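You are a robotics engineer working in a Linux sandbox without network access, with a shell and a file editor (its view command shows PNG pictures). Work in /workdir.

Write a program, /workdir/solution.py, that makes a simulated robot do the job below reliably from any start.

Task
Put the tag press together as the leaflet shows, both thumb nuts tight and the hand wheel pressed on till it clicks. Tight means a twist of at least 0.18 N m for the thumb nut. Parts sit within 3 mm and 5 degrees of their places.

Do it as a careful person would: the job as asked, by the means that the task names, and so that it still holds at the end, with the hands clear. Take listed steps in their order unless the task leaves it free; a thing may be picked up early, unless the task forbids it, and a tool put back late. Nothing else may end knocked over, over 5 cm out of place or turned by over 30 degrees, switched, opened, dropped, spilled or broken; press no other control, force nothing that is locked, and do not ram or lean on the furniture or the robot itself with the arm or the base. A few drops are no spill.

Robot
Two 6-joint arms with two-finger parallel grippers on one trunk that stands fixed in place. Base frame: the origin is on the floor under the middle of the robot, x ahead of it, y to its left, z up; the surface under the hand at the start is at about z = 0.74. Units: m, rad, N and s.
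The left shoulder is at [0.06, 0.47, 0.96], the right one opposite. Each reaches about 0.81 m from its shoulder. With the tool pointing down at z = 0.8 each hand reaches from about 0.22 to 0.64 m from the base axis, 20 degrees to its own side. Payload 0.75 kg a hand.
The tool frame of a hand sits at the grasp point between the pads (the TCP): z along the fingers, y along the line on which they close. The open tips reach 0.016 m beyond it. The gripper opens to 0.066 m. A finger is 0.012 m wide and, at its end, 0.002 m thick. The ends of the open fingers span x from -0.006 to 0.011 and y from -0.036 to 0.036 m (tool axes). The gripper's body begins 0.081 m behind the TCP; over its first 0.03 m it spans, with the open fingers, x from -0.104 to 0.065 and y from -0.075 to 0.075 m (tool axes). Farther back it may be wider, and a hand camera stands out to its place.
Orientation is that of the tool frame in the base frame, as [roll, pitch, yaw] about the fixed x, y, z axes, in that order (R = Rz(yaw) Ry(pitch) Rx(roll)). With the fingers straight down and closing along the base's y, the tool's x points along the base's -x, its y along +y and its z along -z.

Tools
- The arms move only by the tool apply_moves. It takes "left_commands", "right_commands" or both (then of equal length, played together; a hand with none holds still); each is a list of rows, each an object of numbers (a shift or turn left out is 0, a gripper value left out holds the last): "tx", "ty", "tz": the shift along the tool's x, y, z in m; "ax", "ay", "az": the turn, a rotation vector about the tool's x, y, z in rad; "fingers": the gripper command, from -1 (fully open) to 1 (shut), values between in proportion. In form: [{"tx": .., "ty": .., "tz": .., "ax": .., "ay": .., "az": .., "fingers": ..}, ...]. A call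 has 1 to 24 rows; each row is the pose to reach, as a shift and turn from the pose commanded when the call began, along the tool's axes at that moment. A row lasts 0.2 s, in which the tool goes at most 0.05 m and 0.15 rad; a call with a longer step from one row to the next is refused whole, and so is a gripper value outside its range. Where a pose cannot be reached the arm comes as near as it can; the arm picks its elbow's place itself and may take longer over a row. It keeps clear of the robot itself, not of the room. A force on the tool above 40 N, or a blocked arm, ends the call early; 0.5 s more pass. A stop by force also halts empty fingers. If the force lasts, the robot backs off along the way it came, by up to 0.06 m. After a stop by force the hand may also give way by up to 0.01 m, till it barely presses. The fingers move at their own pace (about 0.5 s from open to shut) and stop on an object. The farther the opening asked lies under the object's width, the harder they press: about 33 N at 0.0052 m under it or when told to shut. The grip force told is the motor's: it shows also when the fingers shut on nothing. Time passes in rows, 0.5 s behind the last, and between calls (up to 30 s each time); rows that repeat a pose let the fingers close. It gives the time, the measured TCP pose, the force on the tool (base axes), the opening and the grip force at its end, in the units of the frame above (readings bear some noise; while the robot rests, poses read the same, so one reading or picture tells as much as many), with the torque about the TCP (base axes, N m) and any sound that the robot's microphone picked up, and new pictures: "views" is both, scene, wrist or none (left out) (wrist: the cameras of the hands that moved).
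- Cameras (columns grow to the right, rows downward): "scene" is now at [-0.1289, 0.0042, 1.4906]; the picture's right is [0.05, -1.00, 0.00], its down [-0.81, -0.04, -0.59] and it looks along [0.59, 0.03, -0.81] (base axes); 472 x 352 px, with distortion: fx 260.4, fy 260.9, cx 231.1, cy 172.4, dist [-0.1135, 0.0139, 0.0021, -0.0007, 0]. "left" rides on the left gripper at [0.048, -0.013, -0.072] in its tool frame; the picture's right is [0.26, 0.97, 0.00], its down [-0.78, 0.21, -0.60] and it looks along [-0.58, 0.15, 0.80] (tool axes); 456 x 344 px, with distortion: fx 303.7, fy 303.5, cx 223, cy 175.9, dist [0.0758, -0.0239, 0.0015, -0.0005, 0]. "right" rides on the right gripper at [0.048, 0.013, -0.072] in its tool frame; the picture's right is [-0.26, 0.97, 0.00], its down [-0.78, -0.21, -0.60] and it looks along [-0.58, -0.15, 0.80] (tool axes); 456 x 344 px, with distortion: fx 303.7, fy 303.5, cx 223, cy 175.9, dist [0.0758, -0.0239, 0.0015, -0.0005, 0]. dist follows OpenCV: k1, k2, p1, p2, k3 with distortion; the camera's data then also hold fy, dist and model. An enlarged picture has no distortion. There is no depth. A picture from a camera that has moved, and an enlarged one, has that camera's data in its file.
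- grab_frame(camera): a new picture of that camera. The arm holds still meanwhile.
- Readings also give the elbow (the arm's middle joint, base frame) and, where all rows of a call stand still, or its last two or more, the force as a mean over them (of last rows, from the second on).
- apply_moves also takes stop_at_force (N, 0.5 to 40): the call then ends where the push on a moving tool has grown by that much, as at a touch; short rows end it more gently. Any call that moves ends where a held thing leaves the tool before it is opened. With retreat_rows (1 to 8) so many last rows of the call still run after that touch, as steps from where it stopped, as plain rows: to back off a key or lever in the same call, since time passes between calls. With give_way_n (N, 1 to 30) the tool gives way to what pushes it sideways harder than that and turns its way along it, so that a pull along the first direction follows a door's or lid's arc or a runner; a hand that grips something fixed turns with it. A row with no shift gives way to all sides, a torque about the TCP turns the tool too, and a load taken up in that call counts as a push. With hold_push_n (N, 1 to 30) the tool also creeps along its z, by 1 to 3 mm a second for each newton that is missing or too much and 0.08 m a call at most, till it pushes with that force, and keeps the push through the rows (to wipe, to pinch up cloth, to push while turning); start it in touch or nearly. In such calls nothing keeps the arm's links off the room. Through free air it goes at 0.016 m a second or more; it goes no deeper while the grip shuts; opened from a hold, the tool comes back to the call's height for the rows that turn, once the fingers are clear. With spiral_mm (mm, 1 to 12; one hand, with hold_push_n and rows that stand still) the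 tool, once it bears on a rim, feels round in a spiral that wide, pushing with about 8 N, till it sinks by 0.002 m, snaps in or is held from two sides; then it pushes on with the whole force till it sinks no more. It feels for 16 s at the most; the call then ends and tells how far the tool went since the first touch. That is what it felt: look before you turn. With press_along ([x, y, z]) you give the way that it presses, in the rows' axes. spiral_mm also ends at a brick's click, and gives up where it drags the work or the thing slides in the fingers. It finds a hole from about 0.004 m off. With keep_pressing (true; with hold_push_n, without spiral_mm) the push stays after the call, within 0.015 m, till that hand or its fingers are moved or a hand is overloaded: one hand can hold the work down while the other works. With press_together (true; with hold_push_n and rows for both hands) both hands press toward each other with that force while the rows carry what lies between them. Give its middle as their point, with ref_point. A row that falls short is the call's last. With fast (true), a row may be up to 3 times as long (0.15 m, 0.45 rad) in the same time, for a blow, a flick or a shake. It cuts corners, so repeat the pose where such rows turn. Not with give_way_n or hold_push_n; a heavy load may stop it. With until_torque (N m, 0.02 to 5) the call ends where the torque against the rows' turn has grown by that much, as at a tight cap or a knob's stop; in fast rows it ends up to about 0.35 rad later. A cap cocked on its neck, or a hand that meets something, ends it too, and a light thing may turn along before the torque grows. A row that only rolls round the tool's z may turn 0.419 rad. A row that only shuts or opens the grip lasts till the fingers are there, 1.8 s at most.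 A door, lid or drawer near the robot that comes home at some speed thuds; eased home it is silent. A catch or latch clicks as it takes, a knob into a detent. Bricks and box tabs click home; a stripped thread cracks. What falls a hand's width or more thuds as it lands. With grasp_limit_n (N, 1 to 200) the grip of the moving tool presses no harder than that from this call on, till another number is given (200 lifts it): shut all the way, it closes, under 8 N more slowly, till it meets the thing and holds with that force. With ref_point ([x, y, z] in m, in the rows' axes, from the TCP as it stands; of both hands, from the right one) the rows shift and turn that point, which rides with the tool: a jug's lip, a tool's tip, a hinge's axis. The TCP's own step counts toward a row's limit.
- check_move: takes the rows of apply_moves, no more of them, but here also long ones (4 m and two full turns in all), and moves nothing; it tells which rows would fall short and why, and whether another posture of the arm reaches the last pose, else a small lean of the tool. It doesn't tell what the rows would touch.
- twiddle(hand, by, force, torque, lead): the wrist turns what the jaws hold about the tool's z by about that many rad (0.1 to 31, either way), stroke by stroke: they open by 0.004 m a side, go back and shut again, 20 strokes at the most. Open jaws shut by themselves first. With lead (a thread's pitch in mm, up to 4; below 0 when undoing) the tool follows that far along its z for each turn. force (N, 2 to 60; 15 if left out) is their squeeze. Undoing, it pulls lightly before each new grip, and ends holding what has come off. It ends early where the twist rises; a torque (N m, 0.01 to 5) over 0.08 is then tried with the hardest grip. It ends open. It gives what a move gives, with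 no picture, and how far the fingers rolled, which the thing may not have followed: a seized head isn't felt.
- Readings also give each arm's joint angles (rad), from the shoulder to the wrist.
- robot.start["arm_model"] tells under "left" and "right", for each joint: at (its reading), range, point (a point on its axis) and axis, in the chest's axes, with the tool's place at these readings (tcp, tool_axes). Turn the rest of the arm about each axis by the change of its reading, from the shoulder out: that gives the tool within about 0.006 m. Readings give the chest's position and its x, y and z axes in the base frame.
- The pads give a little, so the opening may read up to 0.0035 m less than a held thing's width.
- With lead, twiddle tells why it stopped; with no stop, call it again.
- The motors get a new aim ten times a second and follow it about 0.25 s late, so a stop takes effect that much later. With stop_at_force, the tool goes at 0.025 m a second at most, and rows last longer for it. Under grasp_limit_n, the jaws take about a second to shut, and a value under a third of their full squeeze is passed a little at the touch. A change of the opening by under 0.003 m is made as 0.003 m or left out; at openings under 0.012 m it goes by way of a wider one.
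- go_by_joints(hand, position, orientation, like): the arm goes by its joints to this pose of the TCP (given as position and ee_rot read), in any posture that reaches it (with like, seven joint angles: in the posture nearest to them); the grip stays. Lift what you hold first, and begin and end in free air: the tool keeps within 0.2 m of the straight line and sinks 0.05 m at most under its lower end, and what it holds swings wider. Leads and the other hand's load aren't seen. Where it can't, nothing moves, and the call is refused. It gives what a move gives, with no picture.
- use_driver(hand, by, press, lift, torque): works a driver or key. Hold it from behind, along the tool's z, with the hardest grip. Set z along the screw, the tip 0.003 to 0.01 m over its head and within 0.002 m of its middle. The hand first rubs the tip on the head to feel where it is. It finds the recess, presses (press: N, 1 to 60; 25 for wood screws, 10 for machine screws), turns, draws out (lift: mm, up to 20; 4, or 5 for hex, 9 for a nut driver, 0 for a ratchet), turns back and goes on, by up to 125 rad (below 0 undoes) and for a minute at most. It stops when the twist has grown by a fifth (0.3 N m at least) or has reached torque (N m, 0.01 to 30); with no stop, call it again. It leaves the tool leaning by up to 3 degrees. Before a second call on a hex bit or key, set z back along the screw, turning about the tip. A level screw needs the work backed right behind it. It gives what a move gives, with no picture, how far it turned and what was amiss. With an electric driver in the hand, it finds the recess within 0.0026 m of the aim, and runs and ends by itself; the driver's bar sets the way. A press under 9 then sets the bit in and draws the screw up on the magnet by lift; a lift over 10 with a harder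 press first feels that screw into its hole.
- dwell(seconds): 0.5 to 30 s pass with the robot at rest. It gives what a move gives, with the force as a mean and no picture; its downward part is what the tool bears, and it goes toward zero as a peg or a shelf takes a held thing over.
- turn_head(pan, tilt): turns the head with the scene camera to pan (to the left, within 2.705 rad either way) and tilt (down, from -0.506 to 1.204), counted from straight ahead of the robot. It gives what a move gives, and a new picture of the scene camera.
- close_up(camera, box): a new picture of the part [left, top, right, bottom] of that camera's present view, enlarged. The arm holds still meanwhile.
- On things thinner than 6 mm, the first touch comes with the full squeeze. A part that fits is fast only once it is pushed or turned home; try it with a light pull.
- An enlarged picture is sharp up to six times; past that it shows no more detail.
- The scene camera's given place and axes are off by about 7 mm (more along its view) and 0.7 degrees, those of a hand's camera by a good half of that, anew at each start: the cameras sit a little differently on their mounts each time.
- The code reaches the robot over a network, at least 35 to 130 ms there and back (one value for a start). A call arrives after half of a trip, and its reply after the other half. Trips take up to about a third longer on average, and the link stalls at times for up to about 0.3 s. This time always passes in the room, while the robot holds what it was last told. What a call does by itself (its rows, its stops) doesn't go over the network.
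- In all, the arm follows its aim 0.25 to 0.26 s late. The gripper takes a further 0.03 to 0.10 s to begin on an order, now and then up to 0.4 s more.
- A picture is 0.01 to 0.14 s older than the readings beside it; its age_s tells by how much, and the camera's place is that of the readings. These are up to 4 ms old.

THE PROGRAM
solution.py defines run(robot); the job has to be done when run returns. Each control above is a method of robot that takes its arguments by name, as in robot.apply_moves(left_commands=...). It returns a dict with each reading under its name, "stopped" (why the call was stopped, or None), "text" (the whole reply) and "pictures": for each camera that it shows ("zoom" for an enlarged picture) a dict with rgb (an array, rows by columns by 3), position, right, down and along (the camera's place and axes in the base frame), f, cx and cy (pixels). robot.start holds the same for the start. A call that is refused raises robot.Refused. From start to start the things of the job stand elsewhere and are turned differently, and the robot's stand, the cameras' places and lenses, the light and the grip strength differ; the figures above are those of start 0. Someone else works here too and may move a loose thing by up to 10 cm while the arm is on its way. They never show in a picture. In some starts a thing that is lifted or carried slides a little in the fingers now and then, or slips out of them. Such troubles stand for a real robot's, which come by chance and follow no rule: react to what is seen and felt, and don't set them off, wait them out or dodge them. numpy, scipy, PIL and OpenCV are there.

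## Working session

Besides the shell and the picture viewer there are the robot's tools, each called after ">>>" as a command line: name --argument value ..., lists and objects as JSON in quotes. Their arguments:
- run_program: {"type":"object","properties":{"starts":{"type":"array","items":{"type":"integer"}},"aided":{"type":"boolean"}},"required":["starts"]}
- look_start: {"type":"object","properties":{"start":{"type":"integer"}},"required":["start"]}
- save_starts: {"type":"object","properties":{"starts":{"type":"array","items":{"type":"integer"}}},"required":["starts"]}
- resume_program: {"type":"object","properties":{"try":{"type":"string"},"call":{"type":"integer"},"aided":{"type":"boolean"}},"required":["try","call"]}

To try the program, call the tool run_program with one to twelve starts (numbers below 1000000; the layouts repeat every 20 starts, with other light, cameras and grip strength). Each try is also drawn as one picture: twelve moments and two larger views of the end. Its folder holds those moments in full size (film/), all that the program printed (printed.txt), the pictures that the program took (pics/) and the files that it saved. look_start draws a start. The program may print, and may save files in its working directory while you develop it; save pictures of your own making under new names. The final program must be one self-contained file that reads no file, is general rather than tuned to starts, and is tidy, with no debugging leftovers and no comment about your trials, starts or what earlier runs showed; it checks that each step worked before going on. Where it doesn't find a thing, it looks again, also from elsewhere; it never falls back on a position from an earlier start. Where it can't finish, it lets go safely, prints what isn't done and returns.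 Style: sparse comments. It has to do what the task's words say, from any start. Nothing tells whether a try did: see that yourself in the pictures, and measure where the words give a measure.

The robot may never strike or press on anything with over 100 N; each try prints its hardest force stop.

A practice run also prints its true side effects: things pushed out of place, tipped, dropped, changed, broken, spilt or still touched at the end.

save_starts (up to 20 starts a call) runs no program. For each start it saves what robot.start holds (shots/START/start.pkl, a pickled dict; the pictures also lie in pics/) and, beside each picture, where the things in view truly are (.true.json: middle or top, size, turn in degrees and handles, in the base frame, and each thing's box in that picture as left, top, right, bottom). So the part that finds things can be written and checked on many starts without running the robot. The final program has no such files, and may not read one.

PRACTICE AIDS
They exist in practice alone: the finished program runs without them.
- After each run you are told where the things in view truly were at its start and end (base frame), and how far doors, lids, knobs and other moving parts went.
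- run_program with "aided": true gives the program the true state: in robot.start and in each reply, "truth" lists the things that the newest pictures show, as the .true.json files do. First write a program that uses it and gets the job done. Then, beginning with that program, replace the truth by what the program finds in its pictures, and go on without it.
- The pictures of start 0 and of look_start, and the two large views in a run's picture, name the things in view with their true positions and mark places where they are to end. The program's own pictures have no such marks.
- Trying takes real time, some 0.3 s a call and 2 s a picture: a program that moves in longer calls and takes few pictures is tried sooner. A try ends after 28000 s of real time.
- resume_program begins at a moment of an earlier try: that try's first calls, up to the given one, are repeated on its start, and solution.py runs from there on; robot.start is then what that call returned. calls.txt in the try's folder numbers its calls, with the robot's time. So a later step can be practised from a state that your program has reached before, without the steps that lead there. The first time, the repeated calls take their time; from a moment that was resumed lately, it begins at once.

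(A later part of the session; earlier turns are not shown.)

View /workdir/tmp/a.png

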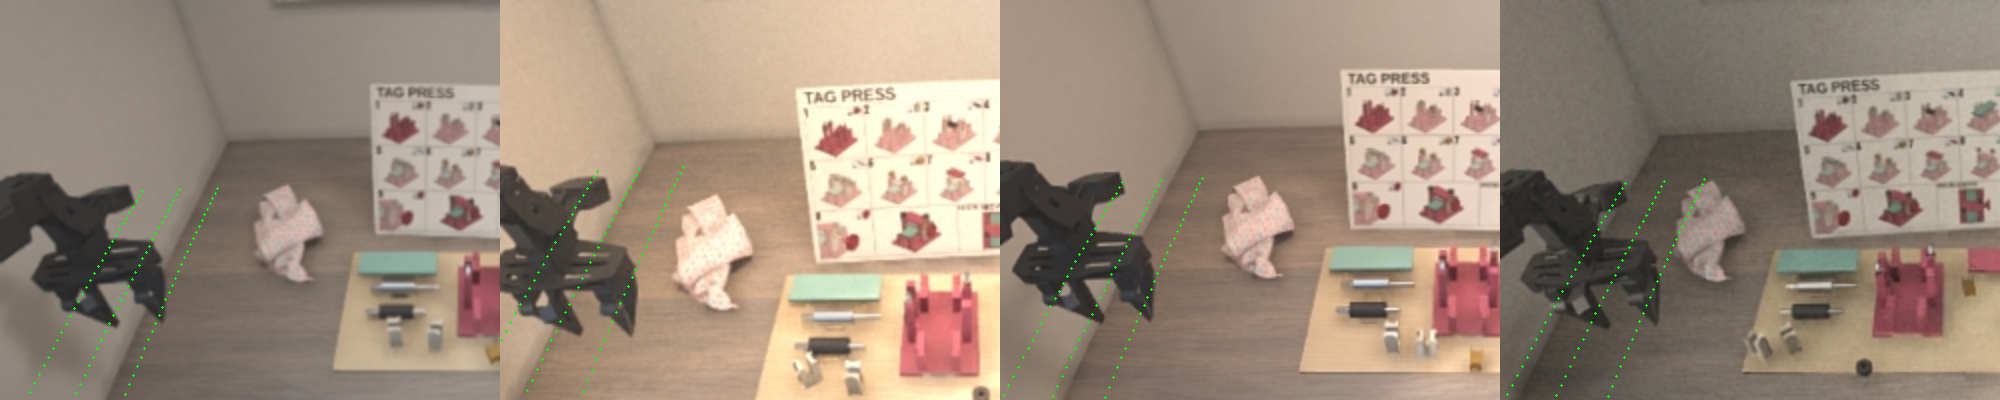

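```bash
cd /workdir; grep -n "beyond_board" src/*.py | cut -c1-170; grep -nE "GRASP|TROUBLE|CHECKPOINT|=====|said|NOT SEATED|drag" runs/058_start86/notes.txt | cut -c1-170 | sed -n 20,70p; cat src/k_job.py | grep -v "#dev"
```

```text
src/g_scene.py:33:    def beyond_board(self, P):
src/g_scene.py:43:        return 0.0 if self.beyond_board(xy).max() < 0 else -BOARD_THICKNESS
src/g_scene.py:110:            beyond = self.beyond_board(spot)
src/i_plan.py:81:                    if bench.beyond_board(P).max() < -4 and bench.gap(P, part) > 11:
281:TROUBLE the brass block slipped out of the fingers 
336:CHECKPOINT 273 t 516.60 cpu 106.96 21:36:04
337:===== a brass block is not in its place
351:GRASP brass block miss [ 1.41  0.7  -0.48  0.08 -0.1  -0.2 ] after [ 1.13  0.82 -0.4  -0.01  0.08  0.07] width 19.80 20.40 29.10
370:CHECKPOINT 303 t 583.70 cpu 117.59 21:37:06
371:===== a brass block is not in its place
381:  dragged [-23.83 -32.34 -16.22  -1.44   1.33   0.32] [ 6.5   4.61 -2.43]
382:TROUBLE the brass block had to be drawn clear first 
428:CHECKPOINT 345 t 669.40 cpu 142.52 21:38:49
429:===== a brass block is not in its place
443:GRASP brass block miss [ 0.39  2.23 -0.37 -0.28  0.02  0.01] after [ 0.66  1.67 -0.06 -0.05  0.01  0.02] width 30.80 32 28.60
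451:CHECKPOINT 369 t 739.30 cpu 155.89 21:40:00
452:===== a brass block is not in its place
455:  said right ['heard: thud, thud']
467:TROUBLE the brass block is not where it was seen 
530:CHECKPOINT 416 t 836.40 cpu 212.59 21:42:42
531:===== a brass block is not in its place
588:TROUBLE no brass block is in sight 
651:CHECKPOINT 503 t 1068.70 cpu 272.34 21:47:12
652:===== a brass block is not in its place
709:TROUBLE no brass block is in sight 
772:CHECKPOINT 590 t 1301.30 cpu 321.70 21:51:49
773:===== a brass block is not in its place
830:TROUBLE no brass block is in sight 
893:CHECKPOINT 677 t 1525.20 cpu 373.08 21:55:55
894:===== a brass block is not in its place
951:TROUBLE no brass block is in sight 
1014:CHECKPOINT 764 t 1747.50 cpu 421.76 21:59:54
1015:===== a brass block is not in its place
1072:TROUBLE no brass block is in sight 
1135:CHECKPOINT 851 t 1971.70 cpu 474.19 22:04:11
1136:===== a brass block is not in its place
1193:TROUBLE no brass block is in sight 
1256:CHECKPOINT 938 t 2196.00 cpu 528.56 22:08:19
1257:===== a brass block is not in its place
1314:TROUBLE no brass block is in sight 
1377:CHECKPOINT 1025 t 2422.50 cpu 580.97 22:12:19
1378:===== a brass block is not in its place
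1435:TROUBLE no brass block is in sight 
1498:CHECKPOINT 1112 t 2645.60 cpu 634.72 22:16:31
1499:===== a brass block is not in its place
1556:TROUBLE no brass block is in sight 
1619:CHECKPOINT 1199 t 2880.20 cpu 696.16 22:20:57
1620:===== a brass block is not in its place
1677:TROUBLE no brass block is in sight 
1678:CHECKPOINT 1246 t 3042.20 cpu 713.63 22:23:04


# ---------------------------------------------------------------- the steps of the job

class Assembly(Handling):
    PATIENCE = 12
    in_work = None

    def line_up(self, arm, goal):
        """Brings the held part before its seat, by what the cameras show."""
        kind = arm.held.kind
        self.sight_near(arm, carried(arm, goal, -kind.way * (kind.rims[0] + 20)))
        self.travel(arm, carried(arm, goal, -kind.way * (kind.rims[0] + 20)))
        arm.move(carried(arm, goal, -kind.way * (kind.rims[0] + 12)), 4)
        self.watch(arm)

    def withdraw(self, arm, goal):
        kind = arm.held.kind
        out = kind.rims[0] + 14 + astray(arm, goal) @ kind.way
        if out > 0 and np.linalg.norm(np.cross(astray(arm, goal), kind.way)) < 15:
            arm.move(pose(-kind.way * out) @ arm.tool(), 5, 0 * EZ)

    def insert(self, arm, goal):
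        """Brings the held part to its seat; where it is held up, it is drawn back and aimed anew."""
        kind = arm.held.kind
        way, across = kind.way, align(-EZ, kind.way)[:, :2]
        self.tried.append((arm, carried(arm, goal, 0 * way)))
        self.line_up(arm, goal)
        misses, nearest, shift = [], np.inf, 0 * way
        for tries in range(1, 31):
            home = 7 if kind is WHEEL else min(1.4 + 0.3 * tries, 3, kind.rims[-1] - 1)
            stuck = self.feed(arm, goal, way, kind.rims, shift)
            if -astray(arm, goal) @ way < home or tries % 3 == 1:
                if self.watch(arm) > 2:
                    misses, stuck = [], []
                    T = carried(arm, goal, 0 * way)
                    if min(self.hand_gaps(arm, T, arm.width)) < -1 or not np.isfinite(arm.strain(T, 3)):
                        raise Trouble(f'the {kind.name} has slid in the fingers')
            short, sideways = -astray(arm, goal) @ way, astray(arm, goal) @ across
            if short < home:
                if (np.abs(sideways) < CENTRED.get(kind, np.inf) * (1 + tries / 12)).all():
                    return
                stuck = []
            if short < nearest - 3:
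                misses, nearest = [], short
            misses += stuck
            shift = across @ likely_opening([astray(arm, goal, q) @ across for q in misses], (kind is not BED, 1))
            if tries % 10:
                arm.move(carried(arm, goal, shift - way * (short + 10)), 4, 0 * way)
            else:
                self.withdraw(arm, goal)
                self.track_frame()
                self.line_up(arm, goal)
        raise Trouble(f'the {kind.name} does not go in')

    def fit_part(self, kind):
        """Takes one part to its seat, or to a spot from which it can be taken there."""
        self.in_work = kind
        move = self.fetch(kind)
        if not move:
            return
        arm, part = move.arm, move.part
        goal = self.best_turn(arm, move.to.T, move.to.role)
        if goal is None:
            raise Trouble(f'the {kind.name} sits badly in the fingers')
        if move.to.role != 'seat':
            self.put_down(arm, goal)
            return
        try:
            self.insert(arm, goal)
            if kind is WHEEL:
                arm.busy = True
                self.press_on(arm, part)
        except Slipped:
            if np.linalg.norm(np.cross(astray(arm, goal), kind.way)) > 6:
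                raise
        except Trouble:
            self.withdraw(arm, goal)
            raise
        self.let_go(arm, goal)
        arm.move(pose(-kind.way * 12) @ arm.tool(), 4)
        arm.move(pose(-kind.way * max(kind.rims[0], 20)) @ goal @ inv(arm.in_hand), 8)
        if part.fast:
            self.take_as_seated(part)
        else:
            self.inspect(arm, part)

    def grip_nut(self, arm, nut, grip):
        """Shuts the fingers squarely on a nut that lies between them."""
        for tries in range(8):
            shot = self.shot(arm, arm.look(), [(self.press, WORLD)])
            fit = search(shot, NUT.shape, [nut.T], 24, spread((4, 4, 0.4), (0.1, 0.1, 5)), keep=3)[0]
            off = twist(inv(fit.T @ grip) @ arm.tool())
            if fit.score < 0.3:
                raise Trouble('the thumb nut is not between the fingers')
            nut.T = pose(fit.T[:3, 3], rot(EZ * yaw_of(fit.T)))
            off = np.abs(np.r_[off, arm.tool()[2, :3] @ off[:3]])
            if (off < np.array([3, 2.4, 3, 0.15, 0.15, 0.15, 2.2]) * (1 + tries / 10)).all():
                break
            arm.move(raised(nut.T @ grip, 8), 7)
            arm.move(nut.T @ grip, 5)
        else:
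            raise Trouble('the hand did not get to the thumb nut')
        arm.open_to(0)
        if abs(arm.width - 27) > 3.5:
            raise Trouble('the fingers missed the thumb nut')

    @staticmethod
    def stroke(arm, nut, angle):
        """Turns the gripped nut clockwise by up to this angle. Returns whether it came to a stand."""
        axis, start, left = pose(nut.T[:3, 3]), arm.tool(), max(nut.T[2, 3] - NUT_HOME, 0)
        moved = lambda a: raised(axis @ turn(EZ, -a) @ inv(axis), -min(a * PITCH / (2 * np.pi), left))
        step, pace = (7.5 * DEG, 50) if left > 2.5 else (5 * DEG, 30)
        angles = np.linspace(0, angle, round(angle / step) + 1)[1:]
        path = [arm.joints(arm.within_reach(moved(a) @ start)) for a in angles]
        rows, limit = arm.rows_along(arm.aims_for(path, -2 * EZ), pace), TWIST
        for some in np.array_split(rows, (len(rows) + 21) // 22):
            if stopped := arm.play(some, until_torque=limit):
                arm.ease()
                break
            limit = float(np.clip(TWIST + 0.17 - arm.moment[2], 0.12, TWIST))
        done = moved(angles[np.abs(np.array(path) - arm.q).sum(1).argmin()])
        nut.T = done @ nut.T
        if arm.width < 23 or np.linalg.norm((done @ start - arm.tool())[:3, 3]) > 8:
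            raise Trouble('the hand has left the thumb nut')
        return bool(stopped) and 'torque' in stopped

    @staticmethod
    def twists(arm, nut, steps):
        """Turns the hand clockwise round the nut in small steps, and gives the steady twist after each."""
        axis, start = pose(nut.T[:3, 3]), arm.tool()
        poses = [axis @ turn(EZ, -3 * DEG * (k + 1)) @ inv(axis) @ start for k in range(steps)]
        for aim in arm.aims_for([arm.joints(arm.within_reach(T)) for T in poses], -EZ):
            if arm.play([aim]):
                raise Trouble('the hand was stopped at the thumb nut')
            yield arm.moment[2]

    def pull_tight(self, arm, nut, grip):
        """Turns a seated nut on till it is firm. Returns the twist that it took, less the arm's own friction."""
        friction = np.mean(list(self.twists(arm, nut, 4))[1:])
        arm.move(nut.T @ grip, 5)
        self.grip_nut(arm, nut, grip)
        start, most = arm.tool(), 0
        for reading in self.twists(arm, nut, 12):
            most = max(most, reading - friction)
            if most > FIRM_TWIST:
                break
        nut.T = nut.T @ turn(EZ, yaw_of(arm.tool() @ inv(start)))
        arm.ease()
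        return most

    def tighten(self, nut):
        """Runs a nut down stroke by stroke, and pulls it tight."""
        arm, grip, first, sweep = best_sweep(self, nut.T[:3, 3])
        if not arm.sightings:
            self.calibrate(arm)
        at_start = lambda T: NUT.nearest(pose(T[:3, 3], rot(EZ * yaw_of(T))), first @ turn(EZ, -11 * DEG))
        turned = lambda T: wrap(yaw_of(first) - yaw_of(T) - 160 * DEG) + 160 * DEG
        self.tried.append((arm, first @ grip))
        arm.set_opening(NUT_OPENING)
        for T in (viewing(first @ grip, nut.T), backed(first @ grip, 25)):
            self.travel(arm, T)
            self.locate(arm, nut, known=True)
        if np.linalg.norm((nut.T - NUT.seats[nut.seat])[:2, 3]) > 7:
            nut.seat = None
            raise Trouble('the thumb nut has come off its stud')
        nut.T, down, pulls = at_start(nut.T), False, [0]
        arm.move(nut.T @ grip, 6)
        for _ in range(int(20 * np.pi / sweep) + 5):
            if down:
                pulls.append(self.pull_tight(arm, nut, grip))
                down = pulls[-1] > 0.08
            else:
                self.grip_nut(arm, nut, grip)
                down = self.stroke(arm, nut, sweep - turned(nut.T))
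            arm.open_to(NUT_OPENING)
            # a weak grip slips before the nut is firm
            if tight := pulls[-1] > FIRM_TWIST or min(pulls[-2:]) > TWIST:
                break
            back, nut.T = turned(nut.T) - turned(at_start(nut.T)), at_start(nut.T)
            marks = np.r_[back / DEG - 8:20:-20, 12, 5, 0]
            arm.run([arm.joints(arm.within_reach(nut.T @ turn(EZ, -a * DEG) @ grip)) for a in marks], 100)
        arm.move(backed(arm.tool(), 30))
        self.locate(arm, nut, known=True)
        if not tight or nut.T[2, 3] > NUT_HOME + 2.5:
            raise Trouble('the thumb nut is not tight')
        print(f'A thumb nut is tight, at {pulls[-1]:.2f} N m.')
        nut.fast = True

    def brace(self, arm):
        """Sets the fingertips against the posts, opposite the wheel, so that the frame can't slide."""
        options = []
        for pitch in np.arange(15, 56, 5) * DEG:
            for way in SIDES:
                tips = (0, 50 + 5 * np.sin(pitch), REST + 22)
                T = backed(Grip(tips, way * EX, rot(EX * pitch) @ -EY, 0).T, 8)
                if min(self.hand_gaps(arm, backed(T, 7), 44)) > 2:
                    options.append((max(arm.strain(T), arm.strain(backed(T, 45))) + abs(pitch - 0.6), len(options), T))
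        if not options or not np.isfinite(min(options)[0]):
            raise Trouble('the frame cannot be held')
        T = min(options)[2]
        if not arm.sightings:
            self.calibrate(arm)
        arm.set_opening(44)
        self.travel(arm, backed(T, 45))
        self.sight(arm, arm.look(), wide=True)
        arm.move(backed(T, 10), 7)
        arm.move(T, 4, -8 * EY)

    def press_on(self, arm, wheel):
        """Pushes the wheel harder and harder, rocking it so that it doesn't bind, till it clicks."""
        other = arm.other
        self.brace(other)
        start, braced, arm.heard, other.heard = arm.tool(), other.tool(), '', ''
        hub = start @ arm.in_hand @ pose(-15 * EZ)
        for most, lean in ((76, 1.5 * DEG), (74, 0.6 * DEG)):
            leans = [turn(rot(EZ * a * DEG) @ EX, lean) for a in range(0, 361, 45)]
            rocking = [start] + [hub @ T @ inv(hub) @ start for T in leans] + [start]
            for force in (8, 12, *range(16, 31, 2)):
                # the arm counts as blocked if it trails too far; a push that slants outward spares its first joint
                slants = [force * EY + out * EX for out in range(13)]
                slant = min(slants, key=lambda f: max(arm.trail(f), most))
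                stopped = other.push([braced], -np.clip(force - 6, 8, 18) * EY) or arm.push(rocking, slant)
                wheel.fast = any(sound in arm.heard + other.heard for sound in ('snap', 'click'))
                if wheel.fast or stopped or (arm.tool() - start)[1, 3] > 16:
                    break
            if wheel.fast or not stopped:
                break
        arm.ease()
        other.play([other.aim])
        other.ease()
        if not wheel.fast:
            raise Trouble('the hand wheel did not click')

    def clear(self):
        """Empties both hands and takes them out of the way."""
        for arm in self.arms:
            arm.busy = False
        for arm in sorted(self.arms, key=lambda a: a.held is None):
            arm.play([arm.aim])
            if arm.has_lost_hold():
                arm.held = None
            elif arm.held:
                self.set_aside(arm)
            elif self.origin is not None and apply(arm.tool(), PAD)[2] < 150:
                arm.open_to(arm.width + 8)
                arm.move(backed(arm.tool(), 15), 7)
            self.park(arm)

    def take_stock(self):
        self.clear()
        if self.origin is None:
            self.set_origin(self.find_frame())
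        else:
            self.track_frame()
        self.survey()
        if self.in_work and len(self.in_work.seats) > sum(p.kind is self.in_work for p in self.seated()):
            self.search_press(self.in_work)

    def next_step(self):
        """The first thing in the leaflet's order that is still to do, as words and as an action."""
        for kind in KINDS:
            seated = [p for p in self.seated() if p.kind is kind]
            for part in seated:
                if kind is NUT and not part.fast:
                    return 'a thumb nut is not tight', lambda: self.tighten(part)
                if kind is WHEEL and not part.fast:
                    part.seat = None
                    return self.next_step()
            if len(seated) < len(kind.seats):
                return f'a {kind.name} is not in its place', lambda: self.fit_part(kind)
        return None

    def assemble(self):
        """Returns what could not be done, or None."""
        in_order, tries, progress = False, 0, -1
        while step := self.next_step():
            state = sum(1 + p.fast for p in self.seated())
            tries += 1
            if state > progress:
                tries, progress, self.tried = 0, state, []
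            if tries > self.PATIENCE:
                return step[0]
            try:
                if not in_order:
                    self.take_stock()
                    in_order = True
                step[1]()
            except Exception as trouble:
                print(f'Trying again: {trouble}')
                in_order = False
        return None

    def work(self):
        undone = self.assemble()
        for _ in range(3):
            try:
                self.clear()
                break
            except Exception as trouble:
                print(f'The hands are not yet clear: {trouble}')
        print(f'Not finished: {undone}, and the steps after it are not done.' if undone else 'The press is assembled.')


def run(robot):
    Assembly(robot).work()
```

```bash
cd /workdir; sed -n 268,282p runs/058_start86/notes.txt | cut -c1-170; sed -n 370,382p runs/058_start86/notes.txt | cut -c1-170;  sed -n 428,467p runs/058_start86/notes.txt | cut -c1-170; cat src/j_steps.py | grep -v "#dev"
```

```text
  locate 0.72 180 other 0.66 160 True
  lying 0.72 0.72 [-0.02  0.01 -0.3   0.77  0.23 -0.05]
  ways [(np.float64(0.722), np.float64(1.0)), (np.float64(0.573), np.float64(-1.0))]
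  [s085_locate] 0.72 181 [ 0.2  1.2  1.1 -0.6  0.7 -0.2]
travel right [-124.65 -246.6    53.2   -95.7  -137.61  -12.12] height 0
  lying 0.79 0.79 [ 0.05 -0.17 -0.14 -1.11 -0.38  0.04]
  [s086_locate] 0.79 162 [ 0.4  0.4 -0.3  0.6 -0.   0.1]
  approach [ 0.    0.59 -0.03  0.02  0.04  0.02] [-5.67 -3.8   2.83]
GRASP brass block miss [ 0.    0.59 -0.03  0.02  0.04  0.02] after [-0.05  1.45  0.16 -0.05 -0.01  0.02] width 19.80 20.40 28.90
  [s087_hold] 0.64 0.64 142 [-0.6 -0.2 -0.   0.9 -1.6 -0.1]
sight_near 196.26 [-22.53   0.24 -11.94   0.     0.     0.  ]
travel right [-36.73 -42.92 150.62 177.24  -0.4   25.87] height 75
  said right ['stopped in row 19 (right hand): the held thing left the tool; the commanded pose is now the measured one']
TROUBLE the brass block slipped out of the fingers 
travel right [-232.52 -409.6   252.06    3.59  179.52    0.25] height 0
CHECKPOINT 303 t 583.70 cpu 117.59 21:37:06
===== a brass block is not in its place
DRAG right [ -22.29  -87.42   42.16  -65.11 -157.19  -27.72] [-20.   -34.64   0.  ]
travel right [ -35.64  -93.7    98.41  -65.11 -157.19  -27.72] height 120
  [s125_sight] 0.51 243 [ 0.9  0.9  2.1  0.4 -0.3  0. ]
  locate 0.47 229 other 0.58 202 False
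  lying 0.53 0.58 [ -6.95  -3.44  10.93 -83.19  31.44  -8.93]
  ways [(np.float64(0.545), np.float64(0.0)), (np.float64(0.472), np.float64(-0.0))]
  [s126_locate] 0.54 297 [-0.4 -0.4  1.4 -0.2 -0.3  1.4]
DRAG right [ -22.81  -87.85   43.5   -65.11 -157.19  -27.72] [-17.5  -30.31   0.  ]
travel right [ -22.81  -87.85   58.5   -65.11 -157.19  -27.72] height 75
  dragged [-23.83 -32.34 -16.22  -1.44   1.33   0.32] [ 6.5   4.61 -2.43]
TROUBLE the brass block had to be drawn clear first 
CHECKPOINT 345 t 669.40 cpu 142.52 21:38:49
===== a brass block is not in its place
PLAN brass block right 34.99 3 spot [-122.     0.    10.2] grip [  0.    11.22   5.71  94.15 -94.15  49.01] tool [ -28.98 -106.61   21.53 -151.24   56.85   46.81]
travel right [   9.19 -139.88   53.54 -151.24   56.85   46.81] height 50
track 0.55 1676 [ 0.53 -0.28 -0.   -0.    0.   -0.04]
  [s146_sight] 0.51 414 [ 0.  -1.4 -0.2  0.4 -0.  -0.2]
  locate 0.71 267 other 0.71 294 True
  lying 0.68 0.71 [ 0.06 -0.04 -0.06 -0.58 -0.79 -0.03]
  ways [(np.float64(0.708), np.float64(-0.0)), (np.float64(0.571), np.float64(0.0))]
  [s147_locate] 0.71 272 [-0.1  0.8 -0.2  1.3  1.3  0.2]
travel right [ -16.31 -116.85   43.71 -150.11   56.08   49.03] height 100
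  [s148_sight] 0.57 255 [-0.3 -0.2  0.8  0.4 -0.2 -0.2]
  lying 0.72 0.75 [-0.03  0.04 -0.06 -0.16 -0.37 -0.18]
  [s149_locate] 0.72 260 [ 0.2 -0.3  0.4 -0.4 -0.3  0.2]
  approach [ 0.39  2.23 -0.37 -0.28  0.02  0.01] [-7.85 -5.13  2.33]
GRASP brass block miss [ 0.39  2.23 -0.37 -0.28  0.02  0.01] after [ 0.66  1.67 -0.06 -0.05  0.01  0.02] width 30.80 32 28.60
  [s150_hold] 0.77 0.77 213 [-0.2  0.1  0.1 -0.1 -1.3 -0. ]
travel right [-128.26   -0.05   41.25    0.06  146.27   -0.09] height 120
  [s151_hold] 0.65 0.66 222 [ 1.   0.6 -1.  -1.3  0.6  1.4]
  [s152_sight] 0.55 272 [1.  0.7 0.1 0.  0.  0.1]
    feed 4.50 False [ 0.15 -2.02  2.89  0.07  0.18 -0.3 ] [-3.8  -9.86  2.21]
    feed -2.50 False [ 1.14 -0.41  0.41 -0.05 -0.23  0.01] [ -5.52 -11.99   7.49]
    feed -2.50 True [ 1.47  0.09  0.33  0.11 -0.39 -0.35] [ -6.34 -12.82  13.77]
CHECKPOINT 369 t 739.30 cpu 155.89 21:40:00
===== a brass block is not in its place
PLAN brass block left 10.83 2 spot [-122.   160.     9.5] grip [   0.     10.71    7.11  100.84 -100.84   41.77] tool [-129.11   -0.     20.91    0.    135.      0.  ]
travel right [-231.55 -410.42  253.24    3.42  179.53   -0.39] height 0
  said right ['heard: thud, thud']
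travel left [-185.35    0.     42.44    0.    135.      0.  ] height 0
track 0.52 1676 [ 0.49 -0.19 -0.   -0.    0.   -0.07]
  [s153_sight] 0.52 791 [-0.2  0.6  0.1 -0.1  0.1  0. ]
  locate 0.46 194 other 0.56 213 False
  lying 0.54 0.56 [ 1.2  -0.05 -0.22  0.28  0.28  0.17]
  ways [(np.float64(0.565), np.float64(-1.0)), (np.float64(0.619), np.float64(1.0))]
  [s154_locate] 0.62 206 [29.1 -1.4 14.3  1.7 89.  -2.1]
travel left [-114.5    -0.34   58.92    2.93  144.43   -1.34] height 0
  [s155_sight] 0.49 691 [ 0.4  0.1 -0.2  0.3 -0.7  0.2]
  lying 0.24 0.31 [17.23 -0.94 -6.79  4.87  3.23  4.71]
  [s156_locate] 0.31 267 [-0.6 -1.2  4.  -4.6 -2.6 -3.1]
TROUBLE the brass block is not where it was seen 


# ---------------------------------------------------------------- taking parts up and putting them down

def carried(arm, goal, shift):
    """The tool pose that has the held part at its goal, but for a shift."""
    return pose(shift) @ goal @ inv(arm.in_hand)


def astray(arm, goal, q=None):
    """Where the held part is, counted from its goal."""
    return (arm.tool(q) @ arm.in_hand - goal)[:3, 3]


def likely_opening(misses, scale):
    """The sideways shift most likely to go in, after the part was held up at these."""
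    steps = np.arange(-5, 5.1, 0.25)
    grid = np.stack(np.meshgrid(steps, steps), -1) * scale
    odds = sum(w * np.exp(-(grid ** 2).sum(-1) / (2 * s * s)) for w, s in ((1, 0.9), (0.06, 2.3)))
    for miss in misses:
        odds *= 1 - 0.7 * np.exp(-(((grid - miss * scale) ** 2).sum(-1) / 1.2) ** 2)
    return grid.reshape(-1, 2)[cv2.GaussianBlur(odds, (0, 0), 3).argmax()]


class Handling(Bench):
    def fetch(self, kind):
        """Picks up a loose part of this kind. Returns the move that it was taken for, if it was taken."""
        if not self.spare(kind):
            self.look_round(kind)
        planners = [Planner(self, p) for p in self.spare(kind)]
        options = [(move.cost, k, move) for k, move in enumerate(p.plan() for p in planners) if move]
        if not planners:
            raise Trouble(f'no {kind.name} is in sight')
        if not options:
            return self.drag_clear(planners[0].part)
        _, k, move = min(options)
        for looks in range(4):
            arm, part = move.arm, move.part
            if not arm.sightings:
                self.calibrate(arm)
            arm.set_opening(FULL_OPENING)
            self.travel(arm, viewing(move.tool, part.T))
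            self.track_frame()
            self.locate(arm, part)
            if kind is not WHEEL and self.seat_under(part) and self.inspect(arm, part):
                return None
            move = planners[k].plan(stay=arm)
            if not move:
                return self.drag_clear(part)
            change = np.abs(arm.joints(viewing(move.tool, part.T)) - arm.q).max()
            if move.arm is arm and (change < 20 * DEG or looks):
                self.grasp(move)
                return move
        raise Trouble(f'no grip was found for the {kind.name}')

    def drag_clear(self, part):
        """Draws a part that can't be gripped where it lies into the open, under the shut fingertips."""
        for look in (True, False):
            arm, tool, shift = best_drag(self, part)
            if not arm.sightings:
                self.calibrate(arm)
            if look:
                arm.set_opening(FULL_OPENING)
                self.travel(arm, viewing(tool, part.T))
                self.locate(arm, part)
                if self.seat_under(part) and self.inspect(arm, part):
                    return
        self.tried.append((arm, tool))
        arm.open_to(0)
        self.travel(arm, raised(tool, 15))
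        arm.move(tool, 4, -4 * EZ)
        arm.wipe(pose(shift) @ tool, 4)
        arm.move(raised(arm.tool(), 25), 7, 0 * EZ)
        raise Trouble(f'the {part.kind.name} had to be drawn clear first')

    def grasp(self, move):
        arm, part, grip = move.arm, move.part, move.grip
        on_part, wide = inv(part.T) @ move.tool, opening(grip.width, part.T)
        self.tried.append((arm, move.tool))
        self.travel(arm, backed(move.tool, 28))
        self.locate(arm, part, known=True)
        tool = part.T @ on_part
        if np.linalg.norm(tool[:3, 3] - move.tool[:3, 3]) > 6:
            raise Trouble(f'the {part.kind.name} has moved')
        arm.open_to(wide)
        for backs in ((18, 9, 0), (9, 0), (9, 0)):
            for back in backs:
                arm.move(raised(backed(tool, back), 0.7), 5)
            miss = twist(inv(tool) @ arm.tool())
            if (np.abs(miss[:3] + 0.7 * EZ) < (2.2, 3, 1.7)).all():
                break
        if np.linalg.norm(miss[:3]) > 7:
            raise Trouble(f'the {arm.name} hand did not get to the {part.kind.name}')
        arm.open_to(0)
        if not -5.5 < arm.width - grip.width < 2.5:
            arm.open_to(wide)
            arm.move(backed(tool, 40))
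            raise Trouble(f'the fingers missed the {part.kind.name}')
        self.parts.remove(part)
        arm.held, arm.grip = part, grip
        arm.in_hand = inv(on_part @ screw(twist(inv(tool) @ arm.tool()) * [1, 0, 1, 0, 1, 0]))
        self.lift(arm, part.T)
        self.check_hold(arm, arm.look())

    def way_out(self, arm):
        """The least shift aside after which nothing stands over the hand and its load."""
        P = apply(arm.tool(), arm.bulk()) + 8 * EZ
        least = min(self.gap(P), 0) - 2
        for length in range(0, 61, 10):
            for aside in length * spin(EZ, np.arange(8 if length else 1) * 45 * DEG) @ EX:
                path = np.r_[np.linspace(0 * EZ, aside, 4), aside + np.outer(range(6, 100, 6), EZ)]
                if all(self.gap(P + shift) > least for shift in path):
                    return 1.4 * aside
        return 0 * EZ

    def lift(self, arm, T):
        """Draws the gripped part free from this pose; if it is cocked in a seat, it is set straight first."""
        kind, out = arm.held.kind, EZ
        seat = kind.nearest(min(kind.seats, key=lambda S: np.linalg.norm((T - S)[:3, 3])), T)
        shift, angle = np.split(offset(T, seat), 2)
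        short, beside = -shift @ kind.way, np.linalg.norm(np.cross(shift, kind.way))
        if short < kind.rims[0] + 3 and beside < 6 and np.linalg.norm(angle) < 20 * DEG:
            T, out = pose(-short * kind.way) @ seat, -kind.way
            shifts = [0 * out, 22 * out]
        elif (aside := self.way_out(arm)).any():
            shifts = [8 * out, 8 * out + aside, 22 * out + aside]
        else:
            shifts = [22 * out]
        for shift in shifts:
            arm.move(carried(arm, T, shift), 7)
        if astray(arm, T) @ out < 8:
            self.let_go(arm, arm.tool() @ arm.in_hand)
            raise Trouble(f'the {kind.name} is caught')

    def watch(self, arm):
        """Measures anew how the held part and the frame lie before the hand."""
        view = arm.look()
        moved = self.check_hold(arm, view)
        self.sight(arm, view)
        return moved

    def best_turn(self, arm, T, role):
        """The pose, turned to suit the way that the held part sits in the fingers, or None if no turn does."""
        twins = arm.held.kind.twins
        stop = Stop(self, arm.held, T, role, (twins @ inv(arm.in_hand))[None], [arm], slack=2.0)
        cost = stop.cost[0, 0]
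        while np.isfinite(cost.min()) and not stop.check(0, 0, cost.argmin(), arm.grip.width):
            pass
        return T @ twins[cost.argmin()] if np.isfinite(cost.min()) else None

    def let_go(self, arm, T):
        part = arm.held
        arm.ease()
        arm.held, part.T = None, T
        self.parts.append(part)
        arm.open_to(opening(arm.grip.width, T))

    def feed(self, arm, goal, way, rims, shift=0):
        """Takes the held part along its way, past one rim after the other. Returns the joints where it was held up."""
        for rim in rims + [0]:
            # a brass block has to lean its foot outward to pass the end of the steel roller
            out = np.sign(goal[1, 3]) if arm.held.kind is BLOCK and rims and rim < 15 else 0
            aim = nudged(goal, np.r_[0.6 * out * EY, 1.5 * DEG * out * EX])
            for mark in (rim + 4.5, max(rim - 4.5, -2.5)):
                while (short := -astray(arm, goal) @ way) > max(mark + 2.7, 0.2):
                    step, stuck = mark if short < mark + 16 else short - 12, []
                    for force in (None, 3 * way + 4 * out * EY):
                        arm.move(carried(arm, aim, shift - way * step), 4, force)
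                        if -astray(arm, goal) @ way < step + 2.7 + (step > mark):
                            break
                        stuck.append(arm.q)
                    else:
                        return stuck
        return [arm.q]

    def put_down(self, arm, T):
        self.travel(arm, carried(arm, T, 20 * EZ))
        self.watch(arm)
        self.feed(arm, T, -EZ, [])
        self.let_go(arm, T)
        arm.move(backed(arm.tool(), 30), 7)

    def set_aside(self, arm):
        """Puts the held part down on the nearest free spot that suits it."""
        part, now = arm.held, arm.tool() @ arm.in_hand
        self.check_hold(arm, arm.look())
        for lie in part.kind.lies:
            for T in sorted(free_spots(self, part, [lie]), key=lambda T: np.linalg.norm((T - now)[:3, 3])):
                if (T := self.best_turn(arm, T, 'spot')) is not None:
                    return self.put_down(arm, T)
        spot = pose((-122, 60 * arm.side, 0), now[:3, :3])
        self.put_down(arm, raised(spot, -apply(spot @ inv(arm.in_hand), arm.bulk())[:, 2].min()))

    def seat_under(self, part):
        """The number and the pose of the free seat in which the part lies, or None."""
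        kind, taken = part.kind, [p.seat for p in self.seated() if p.kind is part.kind]
        for k, seat in enumerate(kind.seats):
            seat = kind.nearest(seat, part.T)
            shift, angle = np.split(offset(part.T, seat), 2)
            angle -= (angle @ seat[:3, :3] @ kind.axis) * (seat[:3, :3] @ kind.axis)
            if k not in taken and np.linalg.norm(shift) < 2.4 and np.linalg.norm(angle) < 4 * DEG:
                return k, pose(shift * EX * (kind is BED)) @ seat
        return None

    def take_as_seated(self, part):
        if seat := self.seat_under(part):
            part.seat, part.T = seat
            self.update_press()
        return bool(seat)

    def inspect(self, arm, part):
        """Looks with two cameras whether a part lies in its seat, or short of it."""
        kind, view = part.kind, arm.look()
        self.sight(arm, view)
        shot = self.shot(arm, view, self.things(part))
        shots = [shot, (self.close_up_of(part.T[:3, 3]), self.camera, shot[2] + [(arm.hand()[1], arm.tool(), 5)])]
        play = (0.5 + 3 * EX * (kind is BED)) * (1 - np.abs(kind.way))
        home = refine(shots, kind.shape, part.T, spread(play + 0.1, 0.8))
        short = max((refine(shots, kind.shape, pose(-kind.way * d) @ part.T, spread(play + 1, 2))
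                     for d in np.arange(4, kind.rims[0] + 5, 4)), key=lambda fit: fit.score)
        fit = short if 0.85 * short.score > home.score and (part.T - short.T)[:3, 3] @ kind.way > 4.2 else home
        if fit.score < 0.25:
            raise Trouble(f'the {kind.name} is not to be seen in its seat')
        part.T = fit.T
        return self.take_as_seated(part)
```

```bash
cd /workdir; ./show.sh 058_start86 149 160 4 0.6; sed -n 468,500p runs/058_start86/notes.txt | cut -c1-150; cat src/i_plan.py | grep -v "#dev" | sed -n 1,175p
```

```text
travel left [-229.99  426.85  256.88   -0.79  179.22   -2.97] height 0
track 0.56 1662 [ 0.52 -0.2  -0.   -0.    0.   -0.05]
survey bridge 0.78 280 [  89.73 -160.19   12.96   -0.16    0.61  179.75] taken
survey hand wheel 0.70 487 [   6.49 -183.94   21.87    0.28   -0.59    6.03] taken
survey thumb nut 0.74 180 [  34.45 -271.42    7.5    -0.07    0.08   22.27] taken
survey thumb nut 0.61 181 [ -39.93 -254.15    7.61    0.37    0.52   -3.55] taken
survey thumb nut 0.18 178 [155.18 383.06   8.15  95.39  12.48  13.51] 
  [s157_survey] 
  [s158_survey] 
  [s159_survey] 
survey bridge 0.78 280 [  89.73 -160.19   12.96   -0.16    0.61  179.75] taken
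survey hand wheel 0.70 487 [   6.49 -183.94   21.87    0.28   -0.59    6.03] taken
survey brass block 0.06 121 [ -82.1  -698.02    3.66  179.6     1.1     0.9 ] 
survey thumb nut 0.74 180 [  34.45 -271.42    7.5    -0.07    0.08   22.27] taken
survey thumb nut 0.61 181 [ -39.93 -254.15    7.61    0.37    0.52   -3.55] taken
survey thumb nut 0.34 204 [ -30.74  587.48    8.13   48.38 -103.59  -90.92] 
  [s160_survey] 
  [s161_survey] 
  [s162_survey] 
travel left [ 75.27  98.08 223.55 155.83   0.    28.93] height 0
  [s163_sight] 0.55 1345 [ 0.1 -0.5 -0.4  0.  -0.1  0. ]
travel left [-74.87  90.24 214.78  90.   155.88   0.  ] height 0
  [s164_sight] 0.51 1340 [-0.2  0.1 -0.4  0.   0.2 -0.1]
travel left [-102.24  -35.5   218.42  -80.43  139.3   -56.84] height 0
  [s165_sight] 0.56 1249 [ 0.4  0.  -0.  -0.2  0.1 -0.1]
travel left [ -24.33  -18.84  253.64  126.64 -106.26   59.82] height 0
  [s166_sight] 0.55 959 [-0.1 -0.1 -0.   0.1  0.  -0. ]
travel left [-231.63  426.39  257.22   -0.97  179.01   -2.92] height 0
travel right [  73.61  -97.32  223.61 -156.     -0.    -29.3 ] height 0
  [s167_sight] 0.49 1341 [-0.3  0.4 -1.3 -0.2 -0.2  0.1]
travel right [ -74.38  -89.4   214.52   90.   -155.88   -0.  ] height 0
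  [s168_sight] 0.48 1313 [-0.2 -0.3 -0.6  0.1  0.2  0.1]
travel right [-81.42  57.31 224.55  83.52 144.66  43.33] height 0


# ---------------------------------------------------------------- choosing hands and grips

def viewing(tool, T):
    """One tool pose or many, drawn back and aside till the camera has a part at T in full view."""
    seen = np.einsum('...ji,...j->...i', tool[..., :3, :3], T[:3, 3] - tool[..., :3, 3])
    view = tool.copy()
    view[..., :3, 3] += tool[..., :3, 0] * (np.clip(seen[..., :1], -25, 25) + 22) - 55 * tool[..., :3, 2]
    return view


def opening(width, T):
    """How wide the fingers open round a part at T: there is less room inside the frame."""
    return min(width + (6 if (np.abs(T[:2, 3]) < (40, 55)).all() else 11), FULL_OPENING)


class Stop:
    """A pose that a part may be taken from or brought to, with the cost of each hand, grip and twin there."""

    def __init__(self, bench, part, T, role, tools=None, arms=None, slack=0.0):
        self.bench, self.part, self.T, self.role, self.arms = bench, part, T, role, arms or bench.arms
        self.slack = slack
        kind = part.kind
        self.tools = T @ (kind.tools if tools is None else tools)
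        self.cost = np.full((len(self.arms),) + self.tools.shape[:2], np.inf)
        self.checked = np.zeros(self.cost.shape, bool)
        for a, arm in enumerate(self.arms):
            lowest = (self.tools[..., 2, :3] @ arm.hand(30)[1].points.T).min(-1) + self.tools[..., 2, 3]
            tilt = np.arccos(np.clip(self.tools[..., :3, 2] @ (kind.way if role == 'seat' else -EZ), -1, 1)) / DEG
            use = (lowest > -3) & (tilt < 66) & (role != 'seat' or kind.way[1] * arm.side <= 0)
            if use.any():
                gives = (0, 0, 0, 0) if role == 'seat' else (0, 3, 20)
                strain = np.max([arm.strain(U, give) for U, give in zip(self.way(self.tools[use]), gives)], 0)
                above = unit((self.tools[use] @ arm.mount - T)[:, :3, 3] - 40 * self.tools[use][:, :3, 2])[:, 2]
                grazing = np.maximum(0.6 - above, 0) * (role != 'seat')
                doubt = bench.misgiving(arm, self.tools[use])
                self.cost[a][use] = strain + (tilt[use] / 60) ** 2 + 25 * grazing ** 2 + doubt

    def way(self, H):
        """The tool poses that go with gripping there."""
        kind = self.part.kind
        if self.role != 'seat':
            return [H, raised(H, 20), viewing(H, self.T)]
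        return [pose(-kind.way * d) @ H for d in np.linspace(0, kind.rims[0] + 12, 4)]

    def check(self, a, g, t, width):
        """Adds what the hand would come near to the cost. Returns whether that was known already."""
        if self.checked[a, g, t]:
            return True
        self.checked[a, g, t] = True
        arm, H, seated = self.arms[a], self.tools[g, t], self.role == 'seat'
        own = self.part.kind.shape.depth(apply(inv(self.T) @ H, arm.hand(width)[3])).min()
        fingers, palm = 20, own + 1
        for k, U in enumerate(self.way(H)):
            if not seated and k == 2:
                f, p = np.subtract(self.bench.hand_gaps(arm, arm.within_reach(U), FULL_OPENING, self.part), (6, 4))
                blocked = min(f, p) < 0
            else:
                f, p = np.min([self.bench.hand_gaps(arm, U, w, self.part) for w in (width, opening(width, self.T))], 0)
                blocked = min(f + 0.8, p - 1, palm - 1) < -self.slack
            if blocked:
                self.cost[a, g, t] = np.inf
                return False
            fingers, palm = min(fingers, f), min(palm, p)
        self.cost[a, g, t] += (5 * max(1 - fingers / 5, 0) ** 2 + 8 * max(0.4 - fingers, 0)
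                               + 3 * max(1 - palm / 14, 0) ** 2 + 3 * max(3.5 - palm, 0))
        return False


def free_spots(bench, part, lies):
    """Poses in which the part could be put down on the board."""
    kind, found = part.kind, []
    for x in (-122, -70, -15, 40):
        for y in range(-200, 201, 40):
            for lie in lies:
                for yaw in kind.yaws(lie, 30):
                    T = pose((x, y, 0)) @ turn(EZ, yaw) @ lie
                    P = apply(T, kind.points[::3]) * [1, 1, 0.2] + [0, 0, 12]
                    if bench.beyond_board(P).max() < -4 and bench.gap(P, part) > 11:
                        found.append(T)
    return found


def best_route(start, between, goals):
    """The cheapest chain of moves from start to a goal, each as (from, to, arm, grip), and its cost."""
    grips = start.part.kind.grips
    extra = np.array([g.cost for g in grips]) + 2.5
    stops = [start] + between + goals
    costs = np.array([s.cost.min(-1) for s in stops])
    while True:
        reached, trail, best = np.r_[0, np.full(len(stops) - 1, np.inf)], [], (np.inf, 0, 0)
        for hop in range(4 if between else 1):
            reached[1 + len(between):] = np.inf
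            taken = (reached[:, None, None] + costs + extra).reshape(len(stops), -1)
            brought = taken.min(0) + costs.reshape(len(stops), -1)
            trail.append((brought.argmin(1), taken.argmin(0)))
            reached = np.r_[np.inf, brought.min(1)[1:]]
            goal = 1 + len(between) + reached[1 + len(between):].argmin()
            best = min(best, (reached[goal], hop, goal))
        total, hop, to = best
        if not np.isfinite(total):
            return [], total
        route, known = [], True
        for hold, source in trail[hop::-1]:
            a, g = divmod(hold[to], len(grips))
            for k in (to, source[hold[to]]):
                known &= stops[k].check(a, g, stops[k].cost[a, g].argmin(), grips[g].width)
                costs[k, a, g] = stops[k].cost[a, g].min()
            route.insert(0, (stops[source[hold[to]]], stops[to], a, g))
            to = source[hold[to]]
        if known:
            return route, total


class Move:
    """One part to be carried by one hand to a seat or to a spot on the way."""

    def __init__(self, route, cost):
        start, self.to, a, g = route[0]
        self.part, self.arm, self.cost = start.part, start.arms[a], cost
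        self.grip, self.tool = self.part.kind.grips[g], start.tools[g, start.cost[a, g].argmin()]


class Planner:
    """Plans for one part; what lies round its seats and spots is worked out once."""

    def __init__(self, bench, part):
        self.bench, self.part, self.between = bench, part, None
        taken = [p.seat for p in bench.seated() if p.kind is part.kind]
        self.goals = [Stop(bench, part, T, 'seat') for k, T in enumerate(part.kind.seats) if k not in taken]

    def plan(self, stay=None):
        """Without a hand that has looked at the part, and had better stay, its place counts as roughly known."""
        part, kind = self.part, self.part.kind
        start = Stop(self.bench, part, part.T, 'start', slack=0.7 if stay else 6)
        if stay:
            q = stay.rough_joints(viewing(start.tools, part.T))[0]
            start.cost += 1.0
            start.cost[self.bench.arms.index(stay)] -= np.exp(-np.abs(q - stay.q).max(-1) / (12 * DEG))
        route, cost = best_route(start, [], self.goals)
        if cost > 7.5:
            if self.between is None:
                flat, _ = kind.levelled(part.T)
                lies = kind.lies[:1] if abs(flat[2, 3] - kind.lies[0][2, 3]) < 0.1 and flat[2, 2] > 0 else kind.lies[:3]
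                self.between = [Stop(self.bench, part, T, 'spot') for T in free_spots(self.bench, part, lies)]
            route, cost = best_route(start, self.between, self.goals)
        return Move(route, cost) if route else None


def clear_ways(bench, part):
    """Shifts that would slide a part into the open, the best first."""
    P, ways = apply(part.T, part.kind.points[::2]), []
    least = min(bench.gap(P + 2 * EZ, part), 0) - 0.7
    for way in spin(EZ, np.arange(24) * 15 * DEG) @ EX:
        for length in range(5, 91, 5):
            Q = P + length * way
            if bench.gap(Q + 2 * EZ, part) < least:
                break
            room = min(bench.gap(Q * [1, 1, 0] + 14 * EZ, part), 14)
            remote = np.linalg.norm(np.abs(Q.mean(0)[:2] + (40, 0)) - (0, 120))
            if length >= 25:
                ways.append((remote / 25 + length / 40 - room, length * way))
    return [shift for _, shift in sorted(ways, key=lambda w: w[0])]


def best_drag(bench, part):
    """A hand, its pose with the shut fingertips on top of a part, and the shift that draws the part into the open."""
    shape, back = part.kind.shape, inv(part.T)
    P = apply(part.T, part.kind.points)
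    P = P[~shape.hides(apply(back, part.T[:3, 3] + 1000 * EZ), part.kind.points)
          & np.all([shape.holds(apply(back, P + (x, y, -4))) for x in (-3, 3) for y in (-3, 3)], 0)]
    P = P[np.unique(np.round(P / 12), axis=0, return_index=True)[1]]
    leans = [np.eye(3)] + [rot(axis * a * DEG) for axis in spin(EZ, np.arange(8) * 45 * DEG) @ EX for a in (20, 40, 55)]
    tools = np.array([pose(p, lean @ R @ DOWN) @ pose(-TIP) for p in P for lean in leans
```

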